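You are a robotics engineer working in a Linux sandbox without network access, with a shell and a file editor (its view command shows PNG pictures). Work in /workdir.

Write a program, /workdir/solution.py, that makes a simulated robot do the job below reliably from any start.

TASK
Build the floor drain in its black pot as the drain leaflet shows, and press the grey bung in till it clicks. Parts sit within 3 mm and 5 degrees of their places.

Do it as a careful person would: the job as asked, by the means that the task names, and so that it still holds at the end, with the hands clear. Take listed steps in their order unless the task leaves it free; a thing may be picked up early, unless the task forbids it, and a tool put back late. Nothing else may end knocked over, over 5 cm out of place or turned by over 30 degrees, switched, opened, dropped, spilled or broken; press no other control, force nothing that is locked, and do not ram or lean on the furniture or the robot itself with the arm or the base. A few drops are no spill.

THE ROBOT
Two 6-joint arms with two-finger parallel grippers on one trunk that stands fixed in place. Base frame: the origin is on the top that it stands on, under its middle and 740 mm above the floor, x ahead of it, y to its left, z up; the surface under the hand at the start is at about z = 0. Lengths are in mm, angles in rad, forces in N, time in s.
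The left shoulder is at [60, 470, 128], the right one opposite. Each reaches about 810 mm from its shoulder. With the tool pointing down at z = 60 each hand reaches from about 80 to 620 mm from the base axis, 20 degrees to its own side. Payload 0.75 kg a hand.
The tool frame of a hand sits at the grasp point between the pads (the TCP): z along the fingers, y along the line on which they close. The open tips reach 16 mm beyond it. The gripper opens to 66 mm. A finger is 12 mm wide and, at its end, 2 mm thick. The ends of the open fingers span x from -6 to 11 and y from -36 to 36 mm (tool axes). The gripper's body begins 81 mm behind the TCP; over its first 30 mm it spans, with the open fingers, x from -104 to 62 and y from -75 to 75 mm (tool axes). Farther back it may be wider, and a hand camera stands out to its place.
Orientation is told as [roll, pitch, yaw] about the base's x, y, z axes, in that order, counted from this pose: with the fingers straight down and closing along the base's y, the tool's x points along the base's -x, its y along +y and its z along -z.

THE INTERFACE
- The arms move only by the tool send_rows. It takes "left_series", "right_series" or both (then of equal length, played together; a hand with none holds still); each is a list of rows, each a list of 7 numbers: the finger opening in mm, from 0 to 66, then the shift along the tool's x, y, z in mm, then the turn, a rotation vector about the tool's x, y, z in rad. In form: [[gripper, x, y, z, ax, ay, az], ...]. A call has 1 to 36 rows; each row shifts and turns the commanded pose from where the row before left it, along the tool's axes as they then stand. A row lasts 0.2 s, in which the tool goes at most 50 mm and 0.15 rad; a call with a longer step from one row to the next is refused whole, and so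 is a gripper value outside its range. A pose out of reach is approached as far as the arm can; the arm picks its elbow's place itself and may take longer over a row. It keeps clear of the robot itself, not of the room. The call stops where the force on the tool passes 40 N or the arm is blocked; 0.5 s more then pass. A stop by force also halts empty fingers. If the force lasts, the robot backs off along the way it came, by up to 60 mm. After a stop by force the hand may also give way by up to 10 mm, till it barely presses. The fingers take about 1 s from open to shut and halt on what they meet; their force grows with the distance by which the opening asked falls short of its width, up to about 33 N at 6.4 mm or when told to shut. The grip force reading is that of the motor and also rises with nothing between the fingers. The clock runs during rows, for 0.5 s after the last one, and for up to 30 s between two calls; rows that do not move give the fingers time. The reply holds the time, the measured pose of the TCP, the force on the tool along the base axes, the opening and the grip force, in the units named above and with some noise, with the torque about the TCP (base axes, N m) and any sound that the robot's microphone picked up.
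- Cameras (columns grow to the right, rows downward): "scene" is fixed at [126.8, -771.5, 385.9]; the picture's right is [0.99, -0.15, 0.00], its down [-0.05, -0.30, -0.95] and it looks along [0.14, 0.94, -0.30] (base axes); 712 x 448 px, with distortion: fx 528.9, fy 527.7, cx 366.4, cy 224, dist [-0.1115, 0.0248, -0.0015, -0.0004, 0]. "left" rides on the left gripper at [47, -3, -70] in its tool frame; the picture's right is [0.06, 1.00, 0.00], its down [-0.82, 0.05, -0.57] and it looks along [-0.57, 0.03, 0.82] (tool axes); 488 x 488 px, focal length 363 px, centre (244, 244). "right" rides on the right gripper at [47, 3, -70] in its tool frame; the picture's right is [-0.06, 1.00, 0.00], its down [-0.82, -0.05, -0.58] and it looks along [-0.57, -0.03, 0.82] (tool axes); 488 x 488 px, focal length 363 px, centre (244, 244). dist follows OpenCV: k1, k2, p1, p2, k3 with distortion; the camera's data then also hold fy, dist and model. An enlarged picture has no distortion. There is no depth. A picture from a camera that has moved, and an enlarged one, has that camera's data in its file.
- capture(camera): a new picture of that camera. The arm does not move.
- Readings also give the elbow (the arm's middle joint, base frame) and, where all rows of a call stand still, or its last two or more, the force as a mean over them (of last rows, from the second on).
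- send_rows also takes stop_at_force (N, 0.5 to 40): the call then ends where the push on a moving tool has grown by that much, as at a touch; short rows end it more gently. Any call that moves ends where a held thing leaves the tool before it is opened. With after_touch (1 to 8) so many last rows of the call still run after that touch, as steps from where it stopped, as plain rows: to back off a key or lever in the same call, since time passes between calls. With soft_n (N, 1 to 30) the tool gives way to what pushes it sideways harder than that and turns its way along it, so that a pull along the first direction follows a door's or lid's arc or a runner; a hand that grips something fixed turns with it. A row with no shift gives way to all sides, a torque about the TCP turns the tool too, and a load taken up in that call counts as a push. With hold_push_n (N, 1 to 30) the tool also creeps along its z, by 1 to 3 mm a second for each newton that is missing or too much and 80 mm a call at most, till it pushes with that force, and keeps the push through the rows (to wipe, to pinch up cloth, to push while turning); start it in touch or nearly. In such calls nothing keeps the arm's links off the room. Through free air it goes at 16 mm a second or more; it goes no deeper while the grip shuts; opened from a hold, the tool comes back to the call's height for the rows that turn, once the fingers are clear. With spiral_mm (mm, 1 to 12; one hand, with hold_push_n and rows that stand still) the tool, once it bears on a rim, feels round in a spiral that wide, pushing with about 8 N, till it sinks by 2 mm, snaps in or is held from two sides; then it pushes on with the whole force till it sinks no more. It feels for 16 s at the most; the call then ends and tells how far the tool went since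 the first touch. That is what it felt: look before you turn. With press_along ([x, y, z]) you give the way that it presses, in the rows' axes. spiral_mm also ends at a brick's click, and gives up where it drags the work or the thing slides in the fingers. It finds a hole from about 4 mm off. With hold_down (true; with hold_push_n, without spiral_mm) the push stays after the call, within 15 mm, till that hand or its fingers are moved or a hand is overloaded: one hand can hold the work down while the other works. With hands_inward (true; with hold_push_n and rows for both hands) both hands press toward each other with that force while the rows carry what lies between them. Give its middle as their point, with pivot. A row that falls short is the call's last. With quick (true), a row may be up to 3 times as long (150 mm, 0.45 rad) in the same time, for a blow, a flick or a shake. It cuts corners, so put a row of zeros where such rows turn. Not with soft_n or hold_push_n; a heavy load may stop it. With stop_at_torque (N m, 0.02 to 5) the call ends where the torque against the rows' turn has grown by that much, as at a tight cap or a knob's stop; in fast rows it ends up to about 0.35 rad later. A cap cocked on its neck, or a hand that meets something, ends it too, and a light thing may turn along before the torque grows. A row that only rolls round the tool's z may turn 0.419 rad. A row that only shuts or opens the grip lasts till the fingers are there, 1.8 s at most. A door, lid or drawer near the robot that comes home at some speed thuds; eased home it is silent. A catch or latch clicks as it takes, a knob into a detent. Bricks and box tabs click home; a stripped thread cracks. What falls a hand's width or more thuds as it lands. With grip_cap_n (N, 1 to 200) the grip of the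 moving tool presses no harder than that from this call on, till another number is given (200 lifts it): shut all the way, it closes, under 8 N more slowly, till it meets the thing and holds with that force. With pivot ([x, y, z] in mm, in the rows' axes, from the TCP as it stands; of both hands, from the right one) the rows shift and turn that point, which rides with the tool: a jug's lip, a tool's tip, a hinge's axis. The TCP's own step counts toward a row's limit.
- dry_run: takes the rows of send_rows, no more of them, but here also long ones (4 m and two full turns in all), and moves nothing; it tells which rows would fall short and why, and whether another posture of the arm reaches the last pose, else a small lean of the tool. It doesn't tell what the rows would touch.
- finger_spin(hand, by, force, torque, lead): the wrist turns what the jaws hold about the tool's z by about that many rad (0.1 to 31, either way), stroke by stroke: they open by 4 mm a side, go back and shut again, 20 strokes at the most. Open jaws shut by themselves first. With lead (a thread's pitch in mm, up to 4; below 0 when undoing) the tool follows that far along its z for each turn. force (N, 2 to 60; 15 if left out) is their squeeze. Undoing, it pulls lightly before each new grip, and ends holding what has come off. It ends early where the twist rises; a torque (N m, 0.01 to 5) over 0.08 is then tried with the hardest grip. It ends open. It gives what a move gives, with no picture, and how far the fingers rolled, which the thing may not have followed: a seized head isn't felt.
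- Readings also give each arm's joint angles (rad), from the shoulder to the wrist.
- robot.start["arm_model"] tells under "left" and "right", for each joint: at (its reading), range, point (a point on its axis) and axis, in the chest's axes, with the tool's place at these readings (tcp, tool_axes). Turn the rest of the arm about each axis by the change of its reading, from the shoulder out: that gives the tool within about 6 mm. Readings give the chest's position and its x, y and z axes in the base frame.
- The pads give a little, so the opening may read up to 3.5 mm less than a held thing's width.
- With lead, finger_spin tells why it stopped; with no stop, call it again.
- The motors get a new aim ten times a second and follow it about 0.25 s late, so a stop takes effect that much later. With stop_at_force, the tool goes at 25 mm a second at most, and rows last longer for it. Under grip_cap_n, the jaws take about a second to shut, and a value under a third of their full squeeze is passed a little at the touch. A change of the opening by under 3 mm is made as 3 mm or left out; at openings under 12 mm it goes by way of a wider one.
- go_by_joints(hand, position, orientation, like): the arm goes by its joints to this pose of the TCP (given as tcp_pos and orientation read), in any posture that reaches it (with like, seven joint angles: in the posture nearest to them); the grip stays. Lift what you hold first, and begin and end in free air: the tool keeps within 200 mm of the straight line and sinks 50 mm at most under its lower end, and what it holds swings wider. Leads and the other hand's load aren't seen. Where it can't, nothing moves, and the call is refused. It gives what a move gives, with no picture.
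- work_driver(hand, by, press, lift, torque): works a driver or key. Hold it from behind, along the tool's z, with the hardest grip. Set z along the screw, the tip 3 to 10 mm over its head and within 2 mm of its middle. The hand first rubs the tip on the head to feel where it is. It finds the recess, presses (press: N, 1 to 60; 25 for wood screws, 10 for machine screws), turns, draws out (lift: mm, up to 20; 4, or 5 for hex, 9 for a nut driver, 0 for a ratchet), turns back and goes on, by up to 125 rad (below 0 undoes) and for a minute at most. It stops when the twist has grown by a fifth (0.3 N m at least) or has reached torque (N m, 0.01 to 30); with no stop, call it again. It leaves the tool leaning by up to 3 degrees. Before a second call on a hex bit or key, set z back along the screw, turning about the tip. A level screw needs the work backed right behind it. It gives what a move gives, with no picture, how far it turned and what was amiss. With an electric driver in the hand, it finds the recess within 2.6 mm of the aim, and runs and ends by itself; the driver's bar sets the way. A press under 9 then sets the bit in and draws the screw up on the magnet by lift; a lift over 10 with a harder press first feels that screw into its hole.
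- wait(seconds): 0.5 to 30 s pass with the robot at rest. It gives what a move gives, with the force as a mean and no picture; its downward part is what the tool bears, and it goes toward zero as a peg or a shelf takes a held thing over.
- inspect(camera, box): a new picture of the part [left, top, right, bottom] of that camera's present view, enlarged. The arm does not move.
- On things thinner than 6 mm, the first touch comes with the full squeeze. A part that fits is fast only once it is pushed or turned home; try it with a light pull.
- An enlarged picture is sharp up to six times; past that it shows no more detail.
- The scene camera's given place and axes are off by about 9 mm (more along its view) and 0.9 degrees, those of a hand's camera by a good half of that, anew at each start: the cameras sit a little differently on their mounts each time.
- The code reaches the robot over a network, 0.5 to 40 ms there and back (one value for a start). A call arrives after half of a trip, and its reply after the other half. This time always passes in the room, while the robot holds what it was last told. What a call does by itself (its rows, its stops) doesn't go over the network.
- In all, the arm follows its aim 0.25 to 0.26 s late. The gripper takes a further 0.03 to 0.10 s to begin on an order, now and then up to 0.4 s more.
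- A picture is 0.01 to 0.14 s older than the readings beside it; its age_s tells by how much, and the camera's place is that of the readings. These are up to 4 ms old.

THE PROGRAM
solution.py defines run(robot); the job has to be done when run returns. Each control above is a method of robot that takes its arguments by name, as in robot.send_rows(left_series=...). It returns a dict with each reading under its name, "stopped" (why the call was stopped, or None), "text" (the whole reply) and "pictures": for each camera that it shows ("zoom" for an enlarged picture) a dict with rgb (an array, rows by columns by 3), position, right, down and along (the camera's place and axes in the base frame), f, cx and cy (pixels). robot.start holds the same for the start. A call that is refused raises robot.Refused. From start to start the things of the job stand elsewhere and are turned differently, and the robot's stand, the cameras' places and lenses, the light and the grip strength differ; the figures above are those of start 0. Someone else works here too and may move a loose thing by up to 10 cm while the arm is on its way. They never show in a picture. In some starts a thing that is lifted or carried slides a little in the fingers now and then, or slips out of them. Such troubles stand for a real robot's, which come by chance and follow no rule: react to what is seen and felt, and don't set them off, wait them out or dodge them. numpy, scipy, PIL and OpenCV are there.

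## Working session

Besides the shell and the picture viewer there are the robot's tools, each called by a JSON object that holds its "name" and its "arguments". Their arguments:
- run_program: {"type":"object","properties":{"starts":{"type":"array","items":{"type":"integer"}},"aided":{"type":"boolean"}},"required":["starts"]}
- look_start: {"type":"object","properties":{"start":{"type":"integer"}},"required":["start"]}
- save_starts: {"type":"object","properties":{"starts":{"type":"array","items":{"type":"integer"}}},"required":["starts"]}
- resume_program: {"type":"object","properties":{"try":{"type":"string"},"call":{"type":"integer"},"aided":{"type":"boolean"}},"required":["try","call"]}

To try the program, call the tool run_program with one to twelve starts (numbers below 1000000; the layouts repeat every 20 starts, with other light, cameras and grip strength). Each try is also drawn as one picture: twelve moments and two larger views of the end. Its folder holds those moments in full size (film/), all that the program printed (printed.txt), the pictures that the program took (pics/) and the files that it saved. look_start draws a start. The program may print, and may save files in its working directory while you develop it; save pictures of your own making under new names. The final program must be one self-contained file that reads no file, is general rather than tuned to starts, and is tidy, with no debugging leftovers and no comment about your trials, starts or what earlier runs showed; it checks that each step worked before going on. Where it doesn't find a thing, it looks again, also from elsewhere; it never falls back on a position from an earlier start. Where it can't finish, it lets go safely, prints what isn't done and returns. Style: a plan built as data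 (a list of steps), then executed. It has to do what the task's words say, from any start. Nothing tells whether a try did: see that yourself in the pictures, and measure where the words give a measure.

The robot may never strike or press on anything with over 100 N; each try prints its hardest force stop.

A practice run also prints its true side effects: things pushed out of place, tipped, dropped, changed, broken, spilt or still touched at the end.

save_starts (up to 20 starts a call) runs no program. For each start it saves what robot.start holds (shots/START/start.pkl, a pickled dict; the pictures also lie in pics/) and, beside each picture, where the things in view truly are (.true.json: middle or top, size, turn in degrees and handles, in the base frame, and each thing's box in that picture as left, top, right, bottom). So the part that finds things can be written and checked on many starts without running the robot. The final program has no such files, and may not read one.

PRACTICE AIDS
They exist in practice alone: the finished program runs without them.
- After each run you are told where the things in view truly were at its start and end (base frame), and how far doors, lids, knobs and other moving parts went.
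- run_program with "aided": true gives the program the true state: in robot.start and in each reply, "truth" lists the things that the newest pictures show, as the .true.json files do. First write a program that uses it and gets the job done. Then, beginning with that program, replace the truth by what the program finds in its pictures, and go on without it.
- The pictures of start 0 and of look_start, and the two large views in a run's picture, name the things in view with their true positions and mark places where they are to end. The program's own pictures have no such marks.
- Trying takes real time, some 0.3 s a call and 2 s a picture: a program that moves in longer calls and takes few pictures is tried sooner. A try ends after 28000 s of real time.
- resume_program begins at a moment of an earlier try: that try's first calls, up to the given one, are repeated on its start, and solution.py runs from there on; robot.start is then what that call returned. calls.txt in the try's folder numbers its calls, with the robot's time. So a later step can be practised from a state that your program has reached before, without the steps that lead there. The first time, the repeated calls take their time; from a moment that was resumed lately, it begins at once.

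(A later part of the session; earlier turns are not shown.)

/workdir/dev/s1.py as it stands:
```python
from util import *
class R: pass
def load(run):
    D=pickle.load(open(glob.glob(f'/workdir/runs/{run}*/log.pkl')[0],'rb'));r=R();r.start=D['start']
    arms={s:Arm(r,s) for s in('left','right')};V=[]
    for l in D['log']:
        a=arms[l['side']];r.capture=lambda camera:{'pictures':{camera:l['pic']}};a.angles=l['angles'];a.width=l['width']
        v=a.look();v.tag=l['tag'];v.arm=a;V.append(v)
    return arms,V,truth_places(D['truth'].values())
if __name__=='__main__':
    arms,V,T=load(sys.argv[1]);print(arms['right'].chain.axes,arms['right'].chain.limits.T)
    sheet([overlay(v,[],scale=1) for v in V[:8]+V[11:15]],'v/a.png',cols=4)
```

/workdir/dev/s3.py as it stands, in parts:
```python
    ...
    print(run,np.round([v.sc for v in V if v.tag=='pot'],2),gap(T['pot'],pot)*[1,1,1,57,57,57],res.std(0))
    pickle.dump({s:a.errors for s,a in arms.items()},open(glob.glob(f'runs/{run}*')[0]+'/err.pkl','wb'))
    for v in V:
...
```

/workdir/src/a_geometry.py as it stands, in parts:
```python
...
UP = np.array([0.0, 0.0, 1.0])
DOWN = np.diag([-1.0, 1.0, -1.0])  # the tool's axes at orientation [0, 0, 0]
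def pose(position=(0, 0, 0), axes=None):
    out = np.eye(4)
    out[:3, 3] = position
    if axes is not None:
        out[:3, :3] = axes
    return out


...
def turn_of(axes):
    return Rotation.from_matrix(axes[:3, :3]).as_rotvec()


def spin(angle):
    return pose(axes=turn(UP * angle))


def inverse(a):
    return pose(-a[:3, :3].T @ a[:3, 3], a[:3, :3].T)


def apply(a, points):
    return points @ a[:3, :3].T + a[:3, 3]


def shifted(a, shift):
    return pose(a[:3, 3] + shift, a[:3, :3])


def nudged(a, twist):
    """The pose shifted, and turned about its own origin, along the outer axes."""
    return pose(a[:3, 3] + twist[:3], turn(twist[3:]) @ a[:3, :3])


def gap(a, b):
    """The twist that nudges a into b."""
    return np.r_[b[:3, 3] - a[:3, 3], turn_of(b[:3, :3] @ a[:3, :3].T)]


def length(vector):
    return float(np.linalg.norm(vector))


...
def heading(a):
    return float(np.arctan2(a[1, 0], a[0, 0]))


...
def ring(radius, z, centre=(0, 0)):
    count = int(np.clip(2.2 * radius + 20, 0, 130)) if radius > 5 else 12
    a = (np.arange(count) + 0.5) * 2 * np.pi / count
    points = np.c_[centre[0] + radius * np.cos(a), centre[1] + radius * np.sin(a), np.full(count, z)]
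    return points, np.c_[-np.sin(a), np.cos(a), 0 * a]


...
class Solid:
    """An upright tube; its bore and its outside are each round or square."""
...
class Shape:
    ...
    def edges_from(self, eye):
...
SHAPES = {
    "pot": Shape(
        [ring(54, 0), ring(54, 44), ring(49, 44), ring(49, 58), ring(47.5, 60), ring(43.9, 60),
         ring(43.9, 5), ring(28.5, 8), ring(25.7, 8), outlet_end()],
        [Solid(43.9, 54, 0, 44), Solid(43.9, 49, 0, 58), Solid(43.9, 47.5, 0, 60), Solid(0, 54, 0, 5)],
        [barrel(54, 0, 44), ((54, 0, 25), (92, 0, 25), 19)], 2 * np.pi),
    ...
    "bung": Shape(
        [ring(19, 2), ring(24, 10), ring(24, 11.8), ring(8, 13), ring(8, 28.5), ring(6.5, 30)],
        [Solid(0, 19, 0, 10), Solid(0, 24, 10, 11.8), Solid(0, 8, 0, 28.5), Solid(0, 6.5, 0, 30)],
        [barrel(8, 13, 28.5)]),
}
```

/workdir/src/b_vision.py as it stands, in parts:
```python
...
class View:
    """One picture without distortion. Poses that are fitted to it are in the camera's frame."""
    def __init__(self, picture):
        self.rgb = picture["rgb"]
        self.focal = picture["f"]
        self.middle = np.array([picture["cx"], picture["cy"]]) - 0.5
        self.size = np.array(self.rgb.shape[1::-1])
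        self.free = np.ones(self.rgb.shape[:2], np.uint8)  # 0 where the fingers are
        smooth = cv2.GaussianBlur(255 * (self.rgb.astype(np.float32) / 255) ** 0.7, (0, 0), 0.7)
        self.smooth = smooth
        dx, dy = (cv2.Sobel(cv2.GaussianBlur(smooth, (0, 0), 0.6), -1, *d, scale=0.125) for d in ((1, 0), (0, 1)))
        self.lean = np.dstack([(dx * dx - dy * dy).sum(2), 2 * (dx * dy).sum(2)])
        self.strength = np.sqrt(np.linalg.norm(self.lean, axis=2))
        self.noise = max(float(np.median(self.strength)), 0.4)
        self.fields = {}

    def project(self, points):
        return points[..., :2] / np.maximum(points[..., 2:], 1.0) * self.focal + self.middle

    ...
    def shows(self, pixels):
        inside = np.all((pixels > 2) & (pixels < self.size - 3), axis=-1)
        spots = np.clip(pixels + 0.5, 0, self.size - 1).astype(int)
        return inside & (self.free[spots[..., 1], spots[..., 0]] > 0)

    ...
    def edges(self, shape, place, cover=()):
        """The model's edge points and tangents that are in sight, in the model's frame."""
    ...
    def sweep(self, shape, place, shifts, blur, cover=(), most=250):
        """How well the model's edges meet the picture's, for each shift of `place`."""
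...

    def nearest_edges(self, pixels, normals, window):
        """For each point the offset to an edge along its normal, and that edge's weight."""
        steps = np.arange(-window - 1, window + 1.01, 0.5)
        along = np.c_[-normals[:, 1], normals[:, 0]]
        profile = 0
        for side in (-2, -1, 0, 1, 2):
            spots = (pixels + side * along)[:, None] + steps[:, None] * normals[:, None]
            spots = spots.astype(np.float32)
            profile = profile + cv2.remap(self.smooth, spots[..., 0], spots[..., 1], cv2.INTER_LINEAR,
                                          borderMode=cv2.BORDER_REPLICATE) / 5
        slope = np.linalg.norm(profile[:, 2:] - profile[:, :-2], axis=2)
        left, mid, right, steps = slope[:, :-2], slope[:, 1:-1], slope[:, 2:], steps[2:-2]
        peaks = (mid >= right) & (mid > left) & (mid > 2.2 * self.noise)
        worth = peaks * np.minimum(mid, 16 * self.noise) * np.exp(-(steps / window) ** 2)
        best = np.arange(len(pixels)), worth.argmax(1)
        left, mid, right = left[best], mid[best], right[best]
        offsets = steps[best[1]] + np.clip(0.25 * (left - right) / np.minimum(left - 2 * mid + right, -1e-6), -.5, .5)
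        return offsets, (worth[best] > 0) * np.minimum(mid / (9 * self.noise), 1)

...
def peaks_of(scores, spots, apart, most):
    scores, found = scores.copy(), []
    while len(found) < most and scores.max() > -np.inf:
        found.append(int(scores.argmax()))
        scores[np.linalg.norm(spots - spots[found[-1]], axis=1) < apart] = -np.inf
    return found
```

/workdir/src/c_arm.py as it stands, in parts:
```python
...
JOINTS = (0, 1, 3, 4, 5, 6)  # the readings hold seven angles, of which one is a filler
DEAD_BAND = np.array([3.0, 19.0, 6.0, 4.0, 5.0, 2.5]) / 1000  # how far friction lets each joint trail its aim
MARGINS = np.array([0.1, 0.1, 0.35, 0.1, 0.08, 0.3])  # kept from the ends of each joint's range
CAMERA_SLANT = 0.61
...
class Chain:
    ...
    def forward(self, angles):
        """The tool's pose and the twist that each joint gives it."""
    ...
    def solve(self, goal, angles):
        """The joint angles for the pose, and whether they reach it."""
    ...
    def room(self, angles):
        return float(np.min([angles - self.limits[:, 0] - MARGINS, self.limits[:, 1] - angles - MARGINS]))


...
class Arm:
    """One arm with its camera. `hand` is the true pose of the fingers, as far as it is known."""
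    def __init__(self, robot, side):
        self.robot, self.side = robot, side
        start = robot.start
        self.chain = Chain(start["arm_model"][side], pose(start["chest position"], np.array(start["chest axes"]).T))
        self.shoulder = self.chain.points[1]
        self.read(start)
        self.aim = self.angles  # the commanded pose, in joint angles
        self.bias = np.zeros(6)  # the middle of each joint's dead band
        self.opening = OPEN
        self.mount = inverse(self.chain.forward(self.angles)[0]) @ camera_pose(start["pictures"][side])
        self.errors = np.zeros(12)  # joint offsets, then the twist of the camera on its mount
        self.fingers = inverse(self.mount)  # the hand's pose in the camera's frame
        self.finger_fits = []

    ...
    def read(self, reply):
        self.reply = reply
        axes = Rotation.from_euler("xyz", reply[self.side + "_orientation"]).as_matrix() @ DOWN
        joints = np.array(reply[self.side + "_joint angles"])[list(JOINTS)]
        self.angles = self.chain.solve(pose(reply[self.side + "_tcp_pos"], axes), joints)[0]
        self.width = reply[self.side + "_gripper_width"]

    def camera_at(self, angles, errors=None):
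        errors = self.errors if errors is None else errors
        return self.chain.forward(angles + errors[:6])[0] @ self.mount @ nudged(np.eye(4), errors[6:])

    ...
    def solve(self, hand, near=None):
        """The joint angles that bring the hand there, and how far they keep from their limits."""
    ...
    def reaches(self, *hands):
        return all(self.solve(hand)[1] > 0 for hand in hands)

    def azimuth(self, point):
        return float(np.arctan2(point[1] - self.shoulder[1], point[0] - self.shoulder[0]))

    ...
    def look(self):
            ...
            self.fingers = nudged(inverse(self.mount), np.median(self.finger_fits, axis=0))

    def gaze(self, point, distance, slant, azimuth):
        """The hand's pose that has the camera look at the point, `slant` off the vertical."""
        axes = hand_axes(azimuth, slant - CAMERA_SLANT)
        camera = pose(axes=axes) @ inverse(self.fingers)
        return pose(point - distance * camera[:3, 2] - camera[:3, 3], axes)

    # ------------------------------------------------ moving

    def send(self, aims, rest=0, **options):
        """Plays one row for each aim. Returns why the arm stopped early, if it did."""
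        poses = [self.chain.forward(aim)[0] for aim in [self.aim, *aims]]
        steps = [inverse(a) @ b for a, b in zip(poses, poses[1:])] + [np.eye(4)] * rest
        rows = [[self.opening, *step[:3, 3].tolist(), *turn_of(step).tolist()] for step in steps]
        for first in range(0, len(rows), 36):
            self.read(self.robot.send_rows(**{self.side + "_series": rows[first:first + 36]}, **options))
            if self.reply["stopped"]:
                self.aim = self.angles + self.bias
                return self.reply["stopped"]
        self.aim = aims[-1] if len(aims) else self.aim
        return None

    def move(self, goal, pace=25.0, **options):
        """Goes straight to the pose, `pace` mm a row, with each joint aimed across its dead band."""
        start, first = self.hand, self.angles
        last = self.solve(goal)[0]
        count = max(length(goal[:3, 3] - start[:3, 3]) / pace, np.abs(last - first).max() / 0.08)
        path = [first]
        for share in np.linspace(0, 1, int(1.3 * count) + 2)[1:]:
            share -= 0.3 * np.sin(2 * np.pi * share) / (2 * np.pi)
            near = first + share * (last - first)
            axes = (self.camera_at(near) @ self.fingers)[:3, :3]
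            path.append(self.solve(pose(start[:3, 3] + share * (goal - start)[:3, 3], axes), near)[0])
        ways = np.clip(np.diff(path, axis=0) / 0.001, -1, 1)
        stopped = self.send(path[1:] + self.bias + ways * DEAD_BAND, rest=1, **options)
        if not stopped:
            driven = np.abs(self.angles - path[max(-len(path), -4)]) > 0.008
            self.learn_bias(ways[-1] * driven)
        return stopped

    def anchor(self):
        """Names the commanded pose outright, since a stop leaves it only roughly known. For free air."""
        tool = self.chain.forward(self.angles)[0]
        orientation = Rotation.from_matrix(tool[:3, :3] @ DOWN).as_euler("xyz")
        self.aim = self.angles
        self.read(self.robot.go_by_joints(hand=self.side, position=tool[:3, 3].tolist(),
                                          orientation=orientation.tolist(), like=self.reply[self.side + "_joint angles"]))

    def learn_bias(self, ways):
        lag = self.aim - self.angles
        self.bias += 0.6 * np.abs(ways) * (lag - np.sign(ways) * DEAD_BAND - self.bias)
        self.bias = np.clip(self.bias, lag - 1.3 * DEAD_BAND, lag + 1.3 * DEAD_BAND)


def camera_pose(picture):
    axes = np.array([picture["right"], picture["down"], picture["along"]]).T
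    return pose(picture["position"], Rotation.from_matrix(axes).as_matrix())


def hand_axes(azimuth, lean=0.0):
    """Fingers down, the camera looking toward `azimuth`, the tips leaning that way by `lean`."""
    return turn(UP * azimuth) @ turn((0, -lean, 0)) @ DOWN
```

View /workdir/v/a.png

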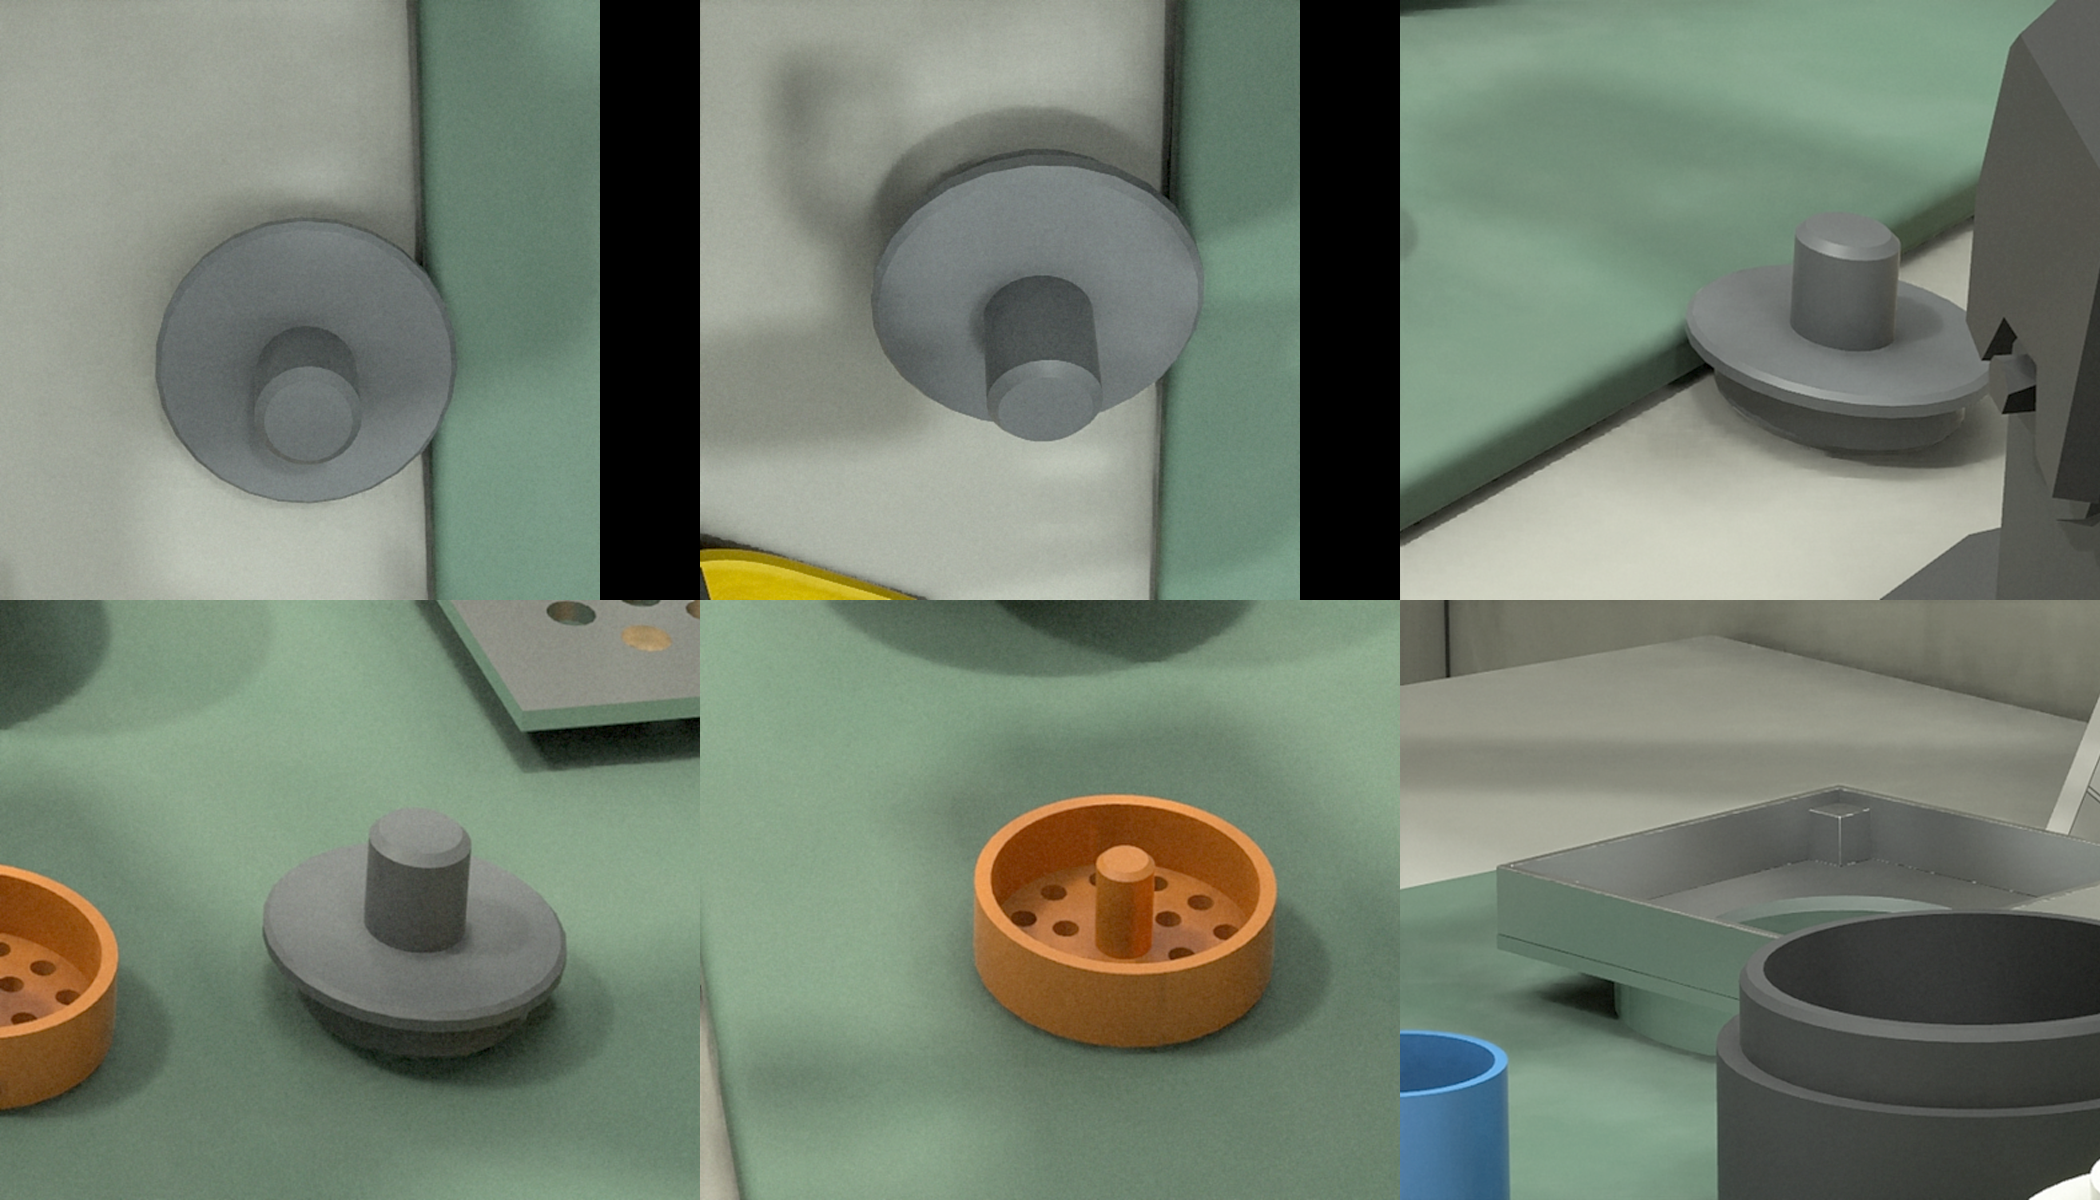

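```bash
cd /workdir && python - <<'E'
s=open('src/a_geometry.py').read()
s=s.replace('''        [ring(19, 2), ring(24, 10), ring(24, 11.8), ring(8, 13), ring(8, 28.5), ring(6.5, 30)],
        [Solid(0, 19, 0, 10), Solid(0, 24, 10, 11.8), Solid(0, 8, 0, 28.5), Solid(0, 6.5, 0, 30)],
''','''        [ring(19, 2), ring(23.8, 10), ring(23.8, 12), ring(22.8, 13), ring(8, 13), ring(8, 28.5), ring(6.5, 30)],
        [Solid(0, 19, 0, 10), Solid(0, 23.8, 10, 12), Solid(0, 22.8, 10, 13), Solid(0, 8, 0, 28.5),
         Solid(0, 6.5, 0, 30)],
''')
open('src/a_geometry.py','w').write(s)

s=open('src/b_vision.py').read()
s=s.replace('''        self.fields = {}

''','''        self.fields = {}
        self.angles = self.camera = None  # the arm's joints and the camera's pose, set by the arm

''',1)
s=s.replace('''    def nearest_edges(self''','''    def colour(self, points):
        """Brightness, warmth and greenness at these points."""
        pixels = self.project(points)
        column, row = np.round(pixels[self.shows(pixels)]).astype(int).T
        red, green, blue = np.median(self.rgb[row, column], axis=0) + 1 if len(row) else (1, 9, 1)
        return np.array([(red + green + blue) / 3, np.log(red / blue), np.log(green / np.sqrt(red * blue))])

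    def nearest_edges(self''')
open('src/b_vision.py','w').write(s)

s=open('src/c_arm.py').read()
a=s.index('DEAD_BAND =');b=s.index('MARGINS =')
s=s[:a]+s[b:]
a=s.index('    # ------------------------------------------------ moving');b=s.index('def camera_pose')
s=s[:a]+'''    # ------------------------------------------------ moving

    def dead_band(self, angles):
        """Friction lets a joint rest anywhere near its aim: the middle and half width of that lead."""
        lever = abs(self.chain.forward(angles)[1][2, 1]) / 500
        return (self.bias + np.array([0, -23.5 * lever, -6.5, 0, 1.5, 0]) / 1000,
                np.array([2.8, 8 + 12 * lever, 8, 3, 5, 4]) / 1000)

    def send(self, aims, rest=0, **options):
        """Plays one row for each aim. Returns why the arm stopped early, if it did."""
        poses = [self.chain.forward(aim)[0] for aim in [self.aim, *aims]]
        steps = [inverse(a) @ b for a, b in zip(poses, poses[1:])] + [np.eye(4)] * rest
        rows = [[self.opening, *step[:3, 3].tolist(), *turn_of(step).tolist()] for step in steps]
        for first in range(0, len(rows), 36):
            self.read(self.robot.send_rows(**{self.side + "_series": rows[first:first + 36]}, **options))
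            if self.reply["stopped"] or "hold_push_n" in options:
                self.aim, self.anchored = self.angles + self.dead_band(self.angles)[0], False
                return self.reply["stopped"]
        self.aim = aims[-1] if len(aims) else self.aim
        return None

    def anchor(self):
        """Names the commanded pose outright, since a stop leaves it only roughly known. For free air."""
        if self.anchored:
            return
        self.aim, self.anchored = self.angles + self.dead_band(self.angles)[0], True
        tool = self.chain.forward(self.aim)[0]
        self.read(self.robot.go_by_joints(
            hand=self.side, position=tool[:3, 3].tolist(), like=self.reply[self.side + "_joint angles"],
            orientation=Rotation.from_matrix(tool[:3, :3] @ DOWN).as_euler("xyz").tolist()))

    def move(self, goal, pace=25.0, **options):
        """Goes straight to the pose, `pace` mm a row, with each joint aimed across its dead band."""
        start, first = self.hand, self.angles
        last = self.solve(goal)[0]
        count = max(length(goal[:3, 3] - start[:3, 3]) / pace, np.abs(last - first).max() / 0.07)
        path, aims = [first], []
        for share in np.linspace(0, 1, int(1.3 * count) + 3)[1:]:
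            share -= 0.3 * np.sin(2 * np.pi * share) / (2 * np.pi)
            near = first + share * (last - first)
            axes = (self.camera_at(near) @ self.fingers)[:3, :3]
            path.append(self.solve(pose(start[:3, 3] + share * (goal - start)[:3, 3], axes), near)[0])
            middle, band = self.dead_band(path[-1])
            aims.append(path[-1] + middle + band * np.clip((path[-1] - path[-2]) / 0.001, -1, 1))
        stopped = self.send(aims, rest=1, **options)
        if self.anchored:
            driven = np.abs(path[-1] - path[-2]) > 0.002
            self.bias += np.where(driven, 0.5, 0.1) * (path[-1] - self.angles)
        return stopped

    def settle(self, goal, point, sideways=0.4, upward=1.2):
        """Creeps in till `point` of the hand is where the goal has it. The wrist does the finest part."""
        for _ in range(14):
            hand = self.hand
            miss = gap(shifted(hand, hand[:3, :3] @ point), shifted(goal, goal[:3, :3] @ point))
            rough = length(miss[:2]) > 2 or abs(miss[2]) > upward or length(miss[3:5]) > 0.016
            if not rough and length(miss[:2]) < sideways and abs(miss[5]) < 0.004:
                return True
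            if rough:
                steps = self.solve(goal, self.angles)[0] - self.angles
            else:
                tool, slopes = self.chain.forward(self.angles + self.errors[:6])
                slopes[:3] += np.cross(slopes[3:].T, apply(hand, point) - tool[:3, 3]).T
                steps = np.r_[0, 0, 0, np.linalg.solve(slopes[[0, 1, 5], 3:], miss[[0, 1, 5]])]
            steps[np.abs(steps) < 0.001] = 0
            middle, band = self.dead_band(self.angles)
            lead, edge = self.aim - self.angles, middle + 0.7 * np.sign(steps) * band
            lead = np.where((edge - lead) * steps > 0, edge, lead)
            self.send([self.angles + lead + 0.8 * steps], rest=1)
        return False

    def set_fingers(self, opening, force=200):
        self.opening = float(opening)
        self.send([], rest=4, grip_cap_n=force)

    def press(self, force, **options):
        """Presses straight down, whichever way the hand leans."""
        return self.send([], rest=12, hold_push_n=force, press_along=(-self.hand[2, :3]).tolist(), **options)


'''+s[b:]
s=s.replace('''        self.aim = self.angles  # the commanded pose, in joint angles
        self.bias = np.zeros(6)  # the middle of each joint's dead band
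''','''        self.aim, self.anchored = self.angles, False  # the commanded pose in joint angles; is it known exactly?
        self.bias = np.zeros(6)  # what load and wear add to each joint's lead
''')
open('src/c_arm.py','w').write(s)
E
cat > src/d_plan.py <<'E'


# ---------------------------------------------------------------- the plan

@dataclass(frozen=True)
class Step:
    """One part to fit. Heights are those of its foot, except `tips`."""
    part: str
    base: str  # the part that it is lined up with
    seat: float  # above the base's foot, when home
    entry: float  # above the seat, where it can first touch
    tips: float  # height of the fingertips on the part
    width: float  # between the fingers
    opening: float
    squeeze: float
    push: float
    wall: float = 0.0  # how far from its axis the pinched wall is; 0 if it is held across its axis


PLAN = [
    Step("cup", "pot", seat=5.0, entry=3.0, tips=33, width=48, opening=58, squeeze=18, push=5),
    Step("collar", "pot", seat=44.0, entry=16.0, tips=9.5, width=4.1, opening=18, squeeze=200, push=5, wall=51.5),
    Step("frame", "pot", seat=45.6, entry=14.4, tips=22, width=2.9, opening=18, squeeze=200, push=5, wall=60.5),
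    Step("tube", "frame", seat=-27.6, entry=6.0, tips=51.5, width=55, opening=66, squeeze=25, push=6),
    Step("basket", "tube", seat=39.0, entry=20.0, tips=7, width=9, opening=19, squeeze=20, push=5),
    Step("grate", "frame", seat=31.8, entry=4.2, tips=6.5, width=48, opening=62, squeeze=200, push=6),
    Step("bung", "grate", seat=6.0, entry=10.0, tips=16, width=16, opening=32, squeeze=200, push=28),
]

# For each part a ring on its upper side (radius, z), and the bounds of brightness, warmth and greenness there.
COLOURS = {
    "pot": ((45.7, 60), (0, -0.3, -0.2), (135, 0.4, 0.19)),
    "cup": ((22.7, 45), (20, -3, -0.3), (256, -0.3, 0.3)),
    "collar": ((52.2, 16), (0, -0.4, -0.3), (115, 0.45, 0.3)),
    "frame": ((45, 18.4), (35, -0.3, -0.2), (256, 0.4, 0.17)),
    "tube": ((35, 49), (105, -0.3, -0.2), (256, 0.4, 0.17)),
    "basket": ((22.2, 14), (20, 0.4, -0.4), (256, 4, 0.28)),
    "grate": ((26.5, 4), (25, -0.3, -0.2), (256, 0.4, 0.19)),
    "bung": ((16, 13), (25, -0.28, -0.2), (200, 0.3, 0.14)),
}
BOARD = 10.0  # height of the board's top
TIPS = np.array([3.3, 0.0, 16.0])  # midway between the fingertips, in the hand's frame
PARKING = (230, 380, 250)  # for the left hand; the right one mirrors these
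LOOKOUTS = [(260, 20), (150, 190), (380, 200), (230, 340), (130, 50), (400, 70), (400, 340), (90, 300)]
# Views of the pot that calibrate an arm: distance, slant, and turn from the line to the shoulder.
STATIONS = [(260, 0.6, 0), (260, 0.7, -0.5), (210, 0.6, -0.9), (200, 0.85, -0.3), (210, 0.45, 0), (200, 0.85, 0.4),
            (210, 0.6, 0.9)]
E
cat > src/e_job.py <<'E'


# ---------------------------------------------------------------- the job

class Trouble(Exception):
    """A try at a step has failed."""


class Job:
    def __init__(self, robot):
        self.arms = [Arm(robot, side) for side in ("left", "right")]
        self.places = {}  # each part's pose, as last seen
        self.built = ["pot"]
        self.sightings = []  # (arm, joint angles, the pot's pose in the camera's frame)
        self.active = None

    # ------------------------------------------------ getting about

    def use(self, arm):
        """Parks the other arm, so that this one has the room."""
        if self.active not in (None, arm):
            self.park(self.active)
        self.active = arm

    def park(self, arm):
        spot = np.array(PARKING) * (1, np.sign(arm.shoulder[1]), 1)
        self.travel(arm, pose(spot, hand_axes(arm.azimuth(spot))))

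    def ceiling(self):
        return max([BOARD + 60] + [p[2, 3] + SHAPES[name].height for name, p in self.places.items()])

    def travel(self, arm, goal, hanging=0.0, pace=28.0):
        """Up, across and down, so that the fingertips and what is `hanging` below them clear all parts."""
        floor = self.ceiling() + hanging + 16
        start, end = (shifted(p, UP * max(0, floor - apply(p, TIPS)[2])) for p in (arm.hand, goal))
        if start[2, 3] > arm.hand[2, 3] + 3:
            arm.move(start, 0.6 * pace)
        arm.anchor()
        legs = [end] if end[2, 3] < goal[2, 3] + 1 else [end, goal]
        for leg in legs:
            if arm.move(leg, pace):
                raise Trouble("the arm was stopped on its way: " + arm.reply["stopped"])

    def view_of(self, arm, point, distance, slant, azimuth, up=0.0):
        """Looks at the point from as near to that slant as the arm reaches."""
        for extra in (0, 0.12, 0.24, 0.36, 0.48):
            goal = arm.gaze(point, distance, slant + extra, azimuth, up)
            if arm.reaches(goal):
                self.use(arm)
                self.travel(arm, goal)
                return arm.look()
        return None

    # ------------------------------------------------ finding things

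    def track(self, view, name, guess, reach, slack, cover=(), **options):
        """Like View.track, with poses in the base frame and `cover` as (name, pose) pairs."""
        back = inverse(view.camera)
        fit = view.track(SHAPES[name], back @ guess, reach, slack,
                         [(SHAPES[other], back @ place) for other, place in cover], **options)
        fit.place = view.camera @ fit.place
        return fit

    def others(self, name, names=None):
        return [(other, place) for other, place in self.places.items()
                if other != name and (names is None or other in names)]

    def believable(self, view, name, fit):
        shape, seen = SHAPES[name], inverse(view.camera) @ fit.place
        spots, low, high = COLOURS[name]
        colour = view.colour(apply(seen, ring(*spots)[0]))
        share = fit.count / len(shape.edges_from(inverse(seen)[:3, 3])[0])
        return fit.score > (0.5 if name == "grate" else 0.58) and share > 0.55 and np.all((low < colour) & (colour < high))

    def search(self, view, name, heights=(BOARD,)):
        """Looks for the part all over the picture."""
        shape, back = SHAPES[name], inverse(view.camera)
        turns = np.arange(0, shape.period, 0.1) if shape.period == np.pi / 2 else [0.0]
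        grid = np.arange(-28, 29, 4.0)
        shifts = np.stack(np.meshgrid(grid, grid, np.array(heights)), -1).reshape(-1, 3)
        spots, low, high = COLOURS[name]
        found = []
        for x in range(10, 600, 60):
            for y in range(-450, 480, 60):
                middle = apply(back, np.array([x, y, BOARD + shape.height / 2]))
                if middle[2] < 100 or length(middle) > 620 or np.abs(middle[:2] / middle[2]).max() > 0.72:
                    continue
                for angle in turns:
                    scores = view.sweep(shape, back @ pose((x, y, 0)) @ spin(angle), shifts @ back[:3, :3].T,
                                        2.4 * view.focal / middle[2], most=120)
                    found.append((scores.max(), pose(shifts[scores.argmax()] + (x, y, 0)) @ spin(angle)))
        if not found:
            return None
        scores, spots = np.array([f[0] for f in found]), np.array([f[1][:3, 3] for f in found])
        for index in peaks_of(scores, spots, 25, 8):
            guess = found[index][1]
            if any(length((guess - place)[:2, 3]) < 25 for _, place in self.others(name, self.built + BIG)):
                continue
            fit = self.track(view, name, guess, 12, (10, 0.12), tilted=TILTS.get(name, 0),
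                             turns=np.arange(0, 6.2, 0.3) if name == "pot" else (0.0,))
            if self.believable(view, name, fit) and -25 < fit.place[2, 3] < 45:
                return fit.place
        return None

    def lookouts(self, arms, count=None):
        for arm in arms:
            for x, y in LOOKOUTS[:count]:
                point = np.array([x, y * np.sign(arm.shoulder[1]), BOARD])
                view = self.view_of(arm, point, 360, 0.35, arm.azimuth(point))
                if view:
                    yield view

    def survey(self, arm, names, count=None):
        """Goes from lookout to lookout till all these parts are found."""
        for view in self.lookouts([arm], count):
            for name in names:
                place = None if name in self.places else self.search(view, name)
                if place is not None:
                    self.places[name] = place
            if all(name in self.places for name in names):
                break

    # ------------------------------------------------ calibration

    def calibrate(self, arm):
        for view in self.lookouts([arm]):
            pot = self.search(view, "pot", BOARD + np.arange(-24, 25, 12))
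            if pot is not None:
                break
        else:
            raise Trouble("the pot was not found")
        self.places.setdefault("pot", pot)
        self.add_sighting(arm, view, pot)
        missed = []
        for distance, slant, swing in STATIONS:
            middle = self.places["pot"][:3, 3] + 30 * UP
            view = self.view_of(arm, middle, distance, slant, arm.azimuth(middle) + swing)
            if view and not self.sight_pot(arm, view):
                missed.append(view)
        for view in missed:
            self.sight_pot(arm, view)
        if sum(sighting[0] is arm for sighting in self.sightings) < 4:
            raise Trouble("the pot was seen too badly to calibrate the arm")

    def sight_pot(self, arm, view):
        view.camera = arm.camera_at(view.angles)
        fit = self.track(view, "pot", self.places["pot"], 16, (15, 0.08))
        if fit.score > 0.62:
            self.add_sighting(arm, view, fit.place)
        return fit.score > 0.62

    def add_sighting(self, arm, view, pot):
        """Solves anew for both arms' errors and the pot's pose, so that all sightings agree."""
        self.sightings.append((arm, view.angles, inverse(view.camera) @ pot))
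        spread = np.r_[np.tile([0.03, 0.015, 0.015, 0.05, 0.05, 0.05, 3.5, 3.5, 7, 0.008, 0.008, 0.008], 2), 50, 50, 2, 1]
        first = np.r_[self.arms[0].errors, self.arms[1].errors, 0, 0, 0, 0]
        origin = pose((*self.places["pot"][:2, 3], BOARD)) @ spin(heading(self.places["pot"]))
        middle = pose(40 * UP)

        def pot_at(values):
            return nudged(origin, np.r_[values[24:27], 0, 0, values[27]])

        def misses(values):
            out = [values / spread]
            for seer, angles, place in self.sightings:
                seen = seer.camera_at(angles, values[:24].reshape(2, 12)[self.arms.index(seer)]) @ place
                out.append(gap(pot_at(values) @ middle, seen @ middle) / (0.5, 0.5, 0.5, 0.004, 0.004, 0.04))
            return np.concatenate(out)

        values = least_squares(misses, first, loss="soft_l1", f_scale=2, x_scale=spread, max_nfev=20).x
        self.arms[0].errors, self.arms[1].errors = values[:12], values[12:24]
        self.places["pot"] = pot_at(values)

    def prepare(self):
        for arm in self.arms:
            self.park(arm)
        names = BIG + [step.part for step in PLAN if step.part not in BIG]
        for arm in reversed(self.arms):
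            self.calibrate(arm)
            self.survey(arm, names, 4)


BIG = ["frame", "grate", "tube"]
TILTS = {"cup": 0.38, "collar": 0.18}
E
python - <<'E'
s=open('/workdir/src/c_arm.py').read()
a=s.index('    def gaze(');b=s.index('    # ------------------------------------------------ moving')
s=s[:a]+'''    def gaze(self, point, distance, slant, azimuth, up=0.0):
        """The hand's pose that sees the point `slant` off the vertical and `up` above the picture's middle."""
        axes = hand_axes(azimuth, slant + up - CAMERA_SLANT)
        camera = pose(axes=axes) @ inverse(self.fingers)
        return pose(point - distance * camera[:3, :3] @ (0, -np.sin(up), np.cos(up)) - camera[:3, 3], axes)

'''+s[b:]
open('/workdir/src/c_arm.py','w').write(s)
E
cat > dev/s5.py <<'E'
from s1 import *
for run in sys.argv[1:]:
    arms,V,T=load(run);job=Job.__new__(Job);job.built=['pot']
    for s,e in pickle.load(open(glob.glob(f'runs/{run}*')[0]+'/err.pkl','rb')).items(): arms[s].errors=e*0
    print(run);job.places={}
    for v in V:
        if v.tag=='lookout':
            t=time.time();p=job.search(v,'pot',BOARD+np.arange(-24,25,12))
            print('pot',None if p is None else np.round(gap(T['pot'],p)*[1,1,1,57,57,57]),'%.1f'%(time.time()-t),end='; ')
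    print()
    for s,e in pickle.load(open(glob.glob(f'runs/{run}*')[0]+'/err.pkl','rb')).items(): arms[s].errors=e
    for v in V:
        if v.tag!='lookout': continue
        v.camera=v.arm.camera_at(v.angles);o='';t=time.time();job.places={'pot':T['pot']}
        for n in BIG+['cup','collar','basket','bung']:
            sh=SHAPES[n];g=inverse(v.camera)@T[n]
            vis=len(v.edges(sh,g)[0])/len(sh.edges_from(inverse(g)[:3,3])[0])
            p=job.search(v,n)
            if p is not None:
                job.places[n]=p;e=length((p-T[n])[:3,3]);o+=' %s%s'%(n,'' if e<22 else ' WRONG %s'%p[:3,3])
            elif vis>.65: o+=' MISSED-%s(%.2f,%d)'%(n,vis,length(g[:3,3]))
        print('  %.0fs'%(time.time()-t),o)
E
(python dev/s5.py 008_start8 009_start10 009_start2 > v/o1.txt 2>&1 &) ; python dev/s5.py 009_start19 009_start11 009_start12; sleep 10; cat v/o1.txt
```

```text
009_start19
pot [ 6. -6.  3. -1. -2.  1.] 1.2; pot [  8.  -9.  12.   1.  -3. -85.] 1.3; pot None 6.0; pot [13.  1.  3.  0. -2.  1.] 0.9; pot [16.  3.  2. -0. -3. -1.] 1.1; pot [21.  8. 14. -1. -3. 52.] 1.2; pot None 5.7; pot [ 22. -12. -10.  -2.  -3.  -1.] 0.9; 
  13s  grate tube cup basket
  15s  cup collar
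  12s  frame collar bung WRONG [577.87  65.22  10.11]
  13s  frame collar
  12s  grate tube cup collar
  13s  tube cup bung
  15s  grate basket bung
  12s  grate tube collar WRONG [326.74  49.48  17.56] basket bung
009_start11
pot [18. -0. -0. -1. -4. 19.] 1.3; pot [29. -0.  7. -1. -4.  2.] 1.3; pot None 6.6; pot [37. 10. -8.  1. -3.  2.] 0.9; pot [ 15.  -5. -11.   1.  -0.  -5.] 1.4; pot [ 25. -11. -11.   1.  -0. -15.] 1.0; pot None 6.2; pot None 5.0; 
  12s  grate tube cup collar basket
  15s  cup collar
  12s  frame grate collar
  15s  frame collar
  13s  frame tube collar
  14s  tube cup basket
  14s  grate basket bung
  13s  grate tube basket bung
009_start12
pot [12. -3. -1. -0. -0.  1.] 1.2; pot [14. -3. -3. -0. -0.  2.] 1.2; pot None 5.0; pot None 5.0; pot [ 8. 11. -7.  0. -1.  0.] 1.8; pot [ 6. 18. -4.  1. -1.  0.] 1.0; pot None 4.6; pot None 5.0; 
  10s  frame grate tube cup basket bung
  13s  tube cup collar
  13s  frame collar
  14s  frame collar
  11s  frame grate tube basket
  12s  tube cup basket bung
  15s  grate basket bung
  15s  grate basket bung
008_start8
pot [ 14. -15.  -1.  -2.  -3.   3.] 1.3; pot [ 20. -13.   9.  -3.  -3.   4.] 1.3; pot None 6.2; pot None 5.5; pot None 5.5; pot [-51.   2. -19.  -1.   4.   5.] 1.1; pot None 5.6; pot None 6.1; 
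  11s  frame grate tube cup basket MISSED-bung(0.69,527)
  11s  frame cup collar
  18s 
  14s  frame collar
  11s  frame grate tube bung
  10s  frame grate tube cup basket
  16s  grate bung
  15s  grate bung
009_start10
pot [-9. 15.  6.  2.  0. 34.] 1.2; pot [-12.  12.  -4.   2.   0.  -2.] 1.1; pot None 5.6; pot [ -28.   -1.   -8.   -0.    2. -102.] 1.1; pot [ -8. -23.  -1.  -0.   4.  69.] 1.2; pot [  1. -32. -17.   0.   4. 117.] 1.0; pot None 5.7; pot None 5.5; 
  10s  frame grate tube cup basket MISSED-bung(1.00,517)
  14s  grate tube cup
  16s  frame
  14s  frame collar
  13s  frame tube
  15s  tube cup basket
  14s  grate basket bung
  15s  grate basket bung
009_start2
pot [-19.   7.   8.   2.   2.  -6.] 1.2; pot [-32.  -2.  -3.   1.   3. -89.] 1.1; pot None 7.0; pot None 5.2; pot [-26.   1. -12.   0.   6. -49.] 1.5; pot [-26. -11. -25.   2.   6.   1.] 1.8; pot None 6.0; pot [ -4.  24.   1.   6.  -7. 171.] 1.3; 
  9s  frame grate tube cup collar basket
  15s  cup collar
  11s  frame collar bung WRONG [579.7  149.97   6.44]
  14s  frame
  8s  frame grate tube cup collar
  12s  frame tube cup collar basket
  11s  grate tube basket
  11s  grate tube basket bung
```

```bash
cd /workdir && ls src dev && wc -l src/* && cat src/c_arm.py | sed -n 1,140p
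```

```text
dev:
base.py
cal1.py
cal2.py
fing.py
geo1.py
geo2.py
geo3.py
geo4.py
geo5.py
geofit.py
mv1.py
mv2.py
reach.py
s1.py
s2.py
s3.py
s4.py
s5.py
sheet.py
t_move.py
t_survey.py
util.py

src:
a_geometry.py
b_vision.py
c_arm.py
d_plan.py
e_job.py
  231 src/a_geometry.py
  189 src/b_vision.py
  224 src/c_arm.py
   47 src/d_plan.py
  184 src/e_job.py
  875 total

# ---------------------------------------------------------------- the arms

JOINTS = (0, 1, 3, 4, 5, 6)  # the readings hold seven angles, of which one is a filler
MARGINS = np.array([0.1, 0.1, 0.35, 0.1, 0.08, 0.3])  # kept from the ends of each joint's range
CAMERA_SLANT = 0.61
OPEN = 66.0


class Chain:
    """An arm's kinematics as the robot describes them."""

    def __init__(self, model, chest):
        self.zero = np.array(model["at"])[list(JOINTS)]
        self.limits = np.array(model["range"])[list(JOINTS)]
        self.axes = unit(np.array(model["axis"])[list(JOINTS)]) @ chest[:3, :3].T
        self.points = apply(chest, np.array(model["point"])[list(JOINTS)])
        self.tool = chest @ pose(model["tcp"], Rotation.from_matrix(np.array(model["tool_axes"]).T).as_matrix())

    def forward(self, angles):
        """The tool's pose and the twist that each joint gives it."""
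        moved, axes, points = np.eye(4), [], []
        for axis, point, angle in zip(self.axes, self.points, angles - self.zero):
            axes.append(moved[:3, :3] @ axis)
            points.append(apply(moved, point))
            rotation = turn(axis * angle)
            moved = moved @ pose(point - rotation @ point, rotation)
        tool = moved @ self.tool
        return tool, np.c_[np.cross(axes, tool[:3, 3] - points), axes].T

    def solve(self, goal, angles):
        """The joint angles for the pose, and whether they reach it."""
        for _ in range(20):
            tool, slopes = self.forward(angles)
            miss = gap(tool, goal)
            if length(miss[:3]) < 0.01 and length(miss[3:]) < 5e-5:
                return angles, True
            step = np.linalg.lstsq(slopes, miss, rcond=None)[0]
            angles = angles + step / max(1, np.abs(step).max() / 0.3)
        return angles, False

    def room(self, angles):
        return float(np.min([angles - self.limits[:, 0] - MARGINS, self.limits[:, 1] - angles - MARGINS]))


def finger_edges(opening):
    edges = (((7.2, -0.1, 16), (-0.5, -0.1, 16), 1.0), ((-2.1, 0.05, 14.3), (-21.9, 5.6, -40), 2.9),
             ((8.6, 2.1, 15.1), (13.0, 11.8, -7.2), 1.5))
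    lines = [line(*((np.array([a, b]) + (0, opening / 2, 0)) * (1, side, 1)), spacing)
             for side in (-1, 1) for a, b, spacing in edges]
    return Shape(lines, [Solid(0, 33, 0, 0.1)])


FINGER = np.array([(8.4, -0.1, 16), (-1.5, -0.1, 16), (8.4, 1.7, 16), (-1.5, 1.7, 16), (-22, 5.6, -40),
                   (20.5, 6, -45), (20.5, 28.5, -45), (-22, 28.5, -40)])
KNUCKLE = np.array([(x, y, z) for x in (-30, 31) for y in (2, 60) for z in (-51, -62)])


class Arm:
    """One arm with its camera. `hand` is the true pose of the fingers, as far as it is known."""

    def __init__(self, robot, side):
        self.robot, self.side = robot, side
        start = robot.start
        self.chain = Chain(start["arm_model"][side], pose(start["chest position"], np.array(start["chest axes"]).T))
        self.shoulder = self.chain.points[1]
        self.read(start)
        self.aim, self.anchored = self.angles, False  # the commanded pose in joint angles; is it known exactly?
        self.bias = np.zeros(6)  # what load and wear add to each joint's lead
        self.opening = OPEN
        self.mount = inverse(self.chain.forward(self.angles)[0]) @ camera_pose(start["pictures"][side])
        self.errors = np.zeros(12)  # joint offsets, then the twist of the camera on its mount
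        self.fingers = inverse(self.mount)  # the hand's pose in the camera's frame
        self.finger_fits = []

    # ------------------------------------------------ where it is

    def read(self, reply):
        self.reply = reply
        axes = Rotation.from_euler("xyz", reply[self.side + "_orientation"]).as_matrix() @ DOWN
        joints = np.array(reply[self.side + "_joint angles"])[list(JOINTS)]
        self.angles = self.chain.solve(pose(reply[self.side + "_tcp_pos"], axes), joints)[0]
        self.width = reply[self.side + "_gripper_width"]

    def camera_at(self, angles, errors=None):
        errors = self.errors if errors is None else errors
        return self.chain.forward(angles + errors[:6])[0] @ self.mount @ nudged(np.eye(4), errors[6:])

    @property
    def hand(self):
        return self.camera_at(self.angles) @ self.fingers

    def solve(self, hand, near=None):
        """The joint angles that bring the hand there, and how far they keep from their limits."""
        tool = hand @ inverse(self.mount @ nudged(np.eye(4), self.errors[6:]) @ self.fingers)
        if near is None:
            swing = self.azimuth(hand[:3, 3])
            roll = wrap(heading(hand[:3, :3] @ DOWN) - swing)
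            near = np.array([swing, 0.4, 1.2, 0, 1.5, roll])
            near[[0, 5]] *= np.sign(self.chain.axes[[0, 5], 2])
        angles, reached = self.chain.solve(tool, near + self.errors[:6])
        angles = angles - self.errors[:6]
        return angles, self.chain.room(angles) if reached else -1.0

    def reaches(self, *hands):
        return all(self.solve(hand)[1] > 0 for hand in hands)

    def azimuth(self, point):
        return float(np.arctan2(point[1] - self.shoulder[1], point[0] - self.shoulder[0]))

    # ------------------------------------------------ seeing

    def look(self):
        picture = self.robot.capture(camera=self.side)["pictures"][self.side]
        view = View(picture)
        view.angles = self.chain.solve(camera_pose(picture) @ inverse(self.mount), self.angles)[0]
        if self.opening == OPEN and len(self.finger_fits) < 5:
            self.find_fingers(view)
        view.camera = self.camera_at(view.angles)
        for solid in (FINGER, KNUCKLE):
            for side in (-1, 1):
                view.block(apply(self.fingers, (solid + (0, self.width / 2, 0)) * (1, side, 1)))
        return view

    def find_fingers(self, view):
        fit = view.track(finger_edges(OPEN), inverse(self.mount), 13, (6, 0.006))
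        if fit.score > 0.7:
            self.finger_fits.append(gap(inverse(self.mount), fit.place))
            self.fingers = nudged(inverse(self.mount), np.median(self.finger_fits, axis=0))

    def gaze(self, point, distance, slant, azimuth, up=0.0):
        """The hand's pose that sees the point `slant` off the vertical and `up` above the picture's middle."""
        axes = hand_axes(azimuth, slant + up - CAMERA_SLANT)
        camera = pose(axes=axes) @ inverse(self.fingers)
        return pose(point - distance * camera[:3, :3] @ (0, -np.sin(up), np.cos(up)) - camera[:3, 3], axes)

    # ------------------------------------------------ moving

    def dead_band(self, angles):
        """Friction lets a joint rest anywhere near its aim: the middle and half width of that lead."""
```

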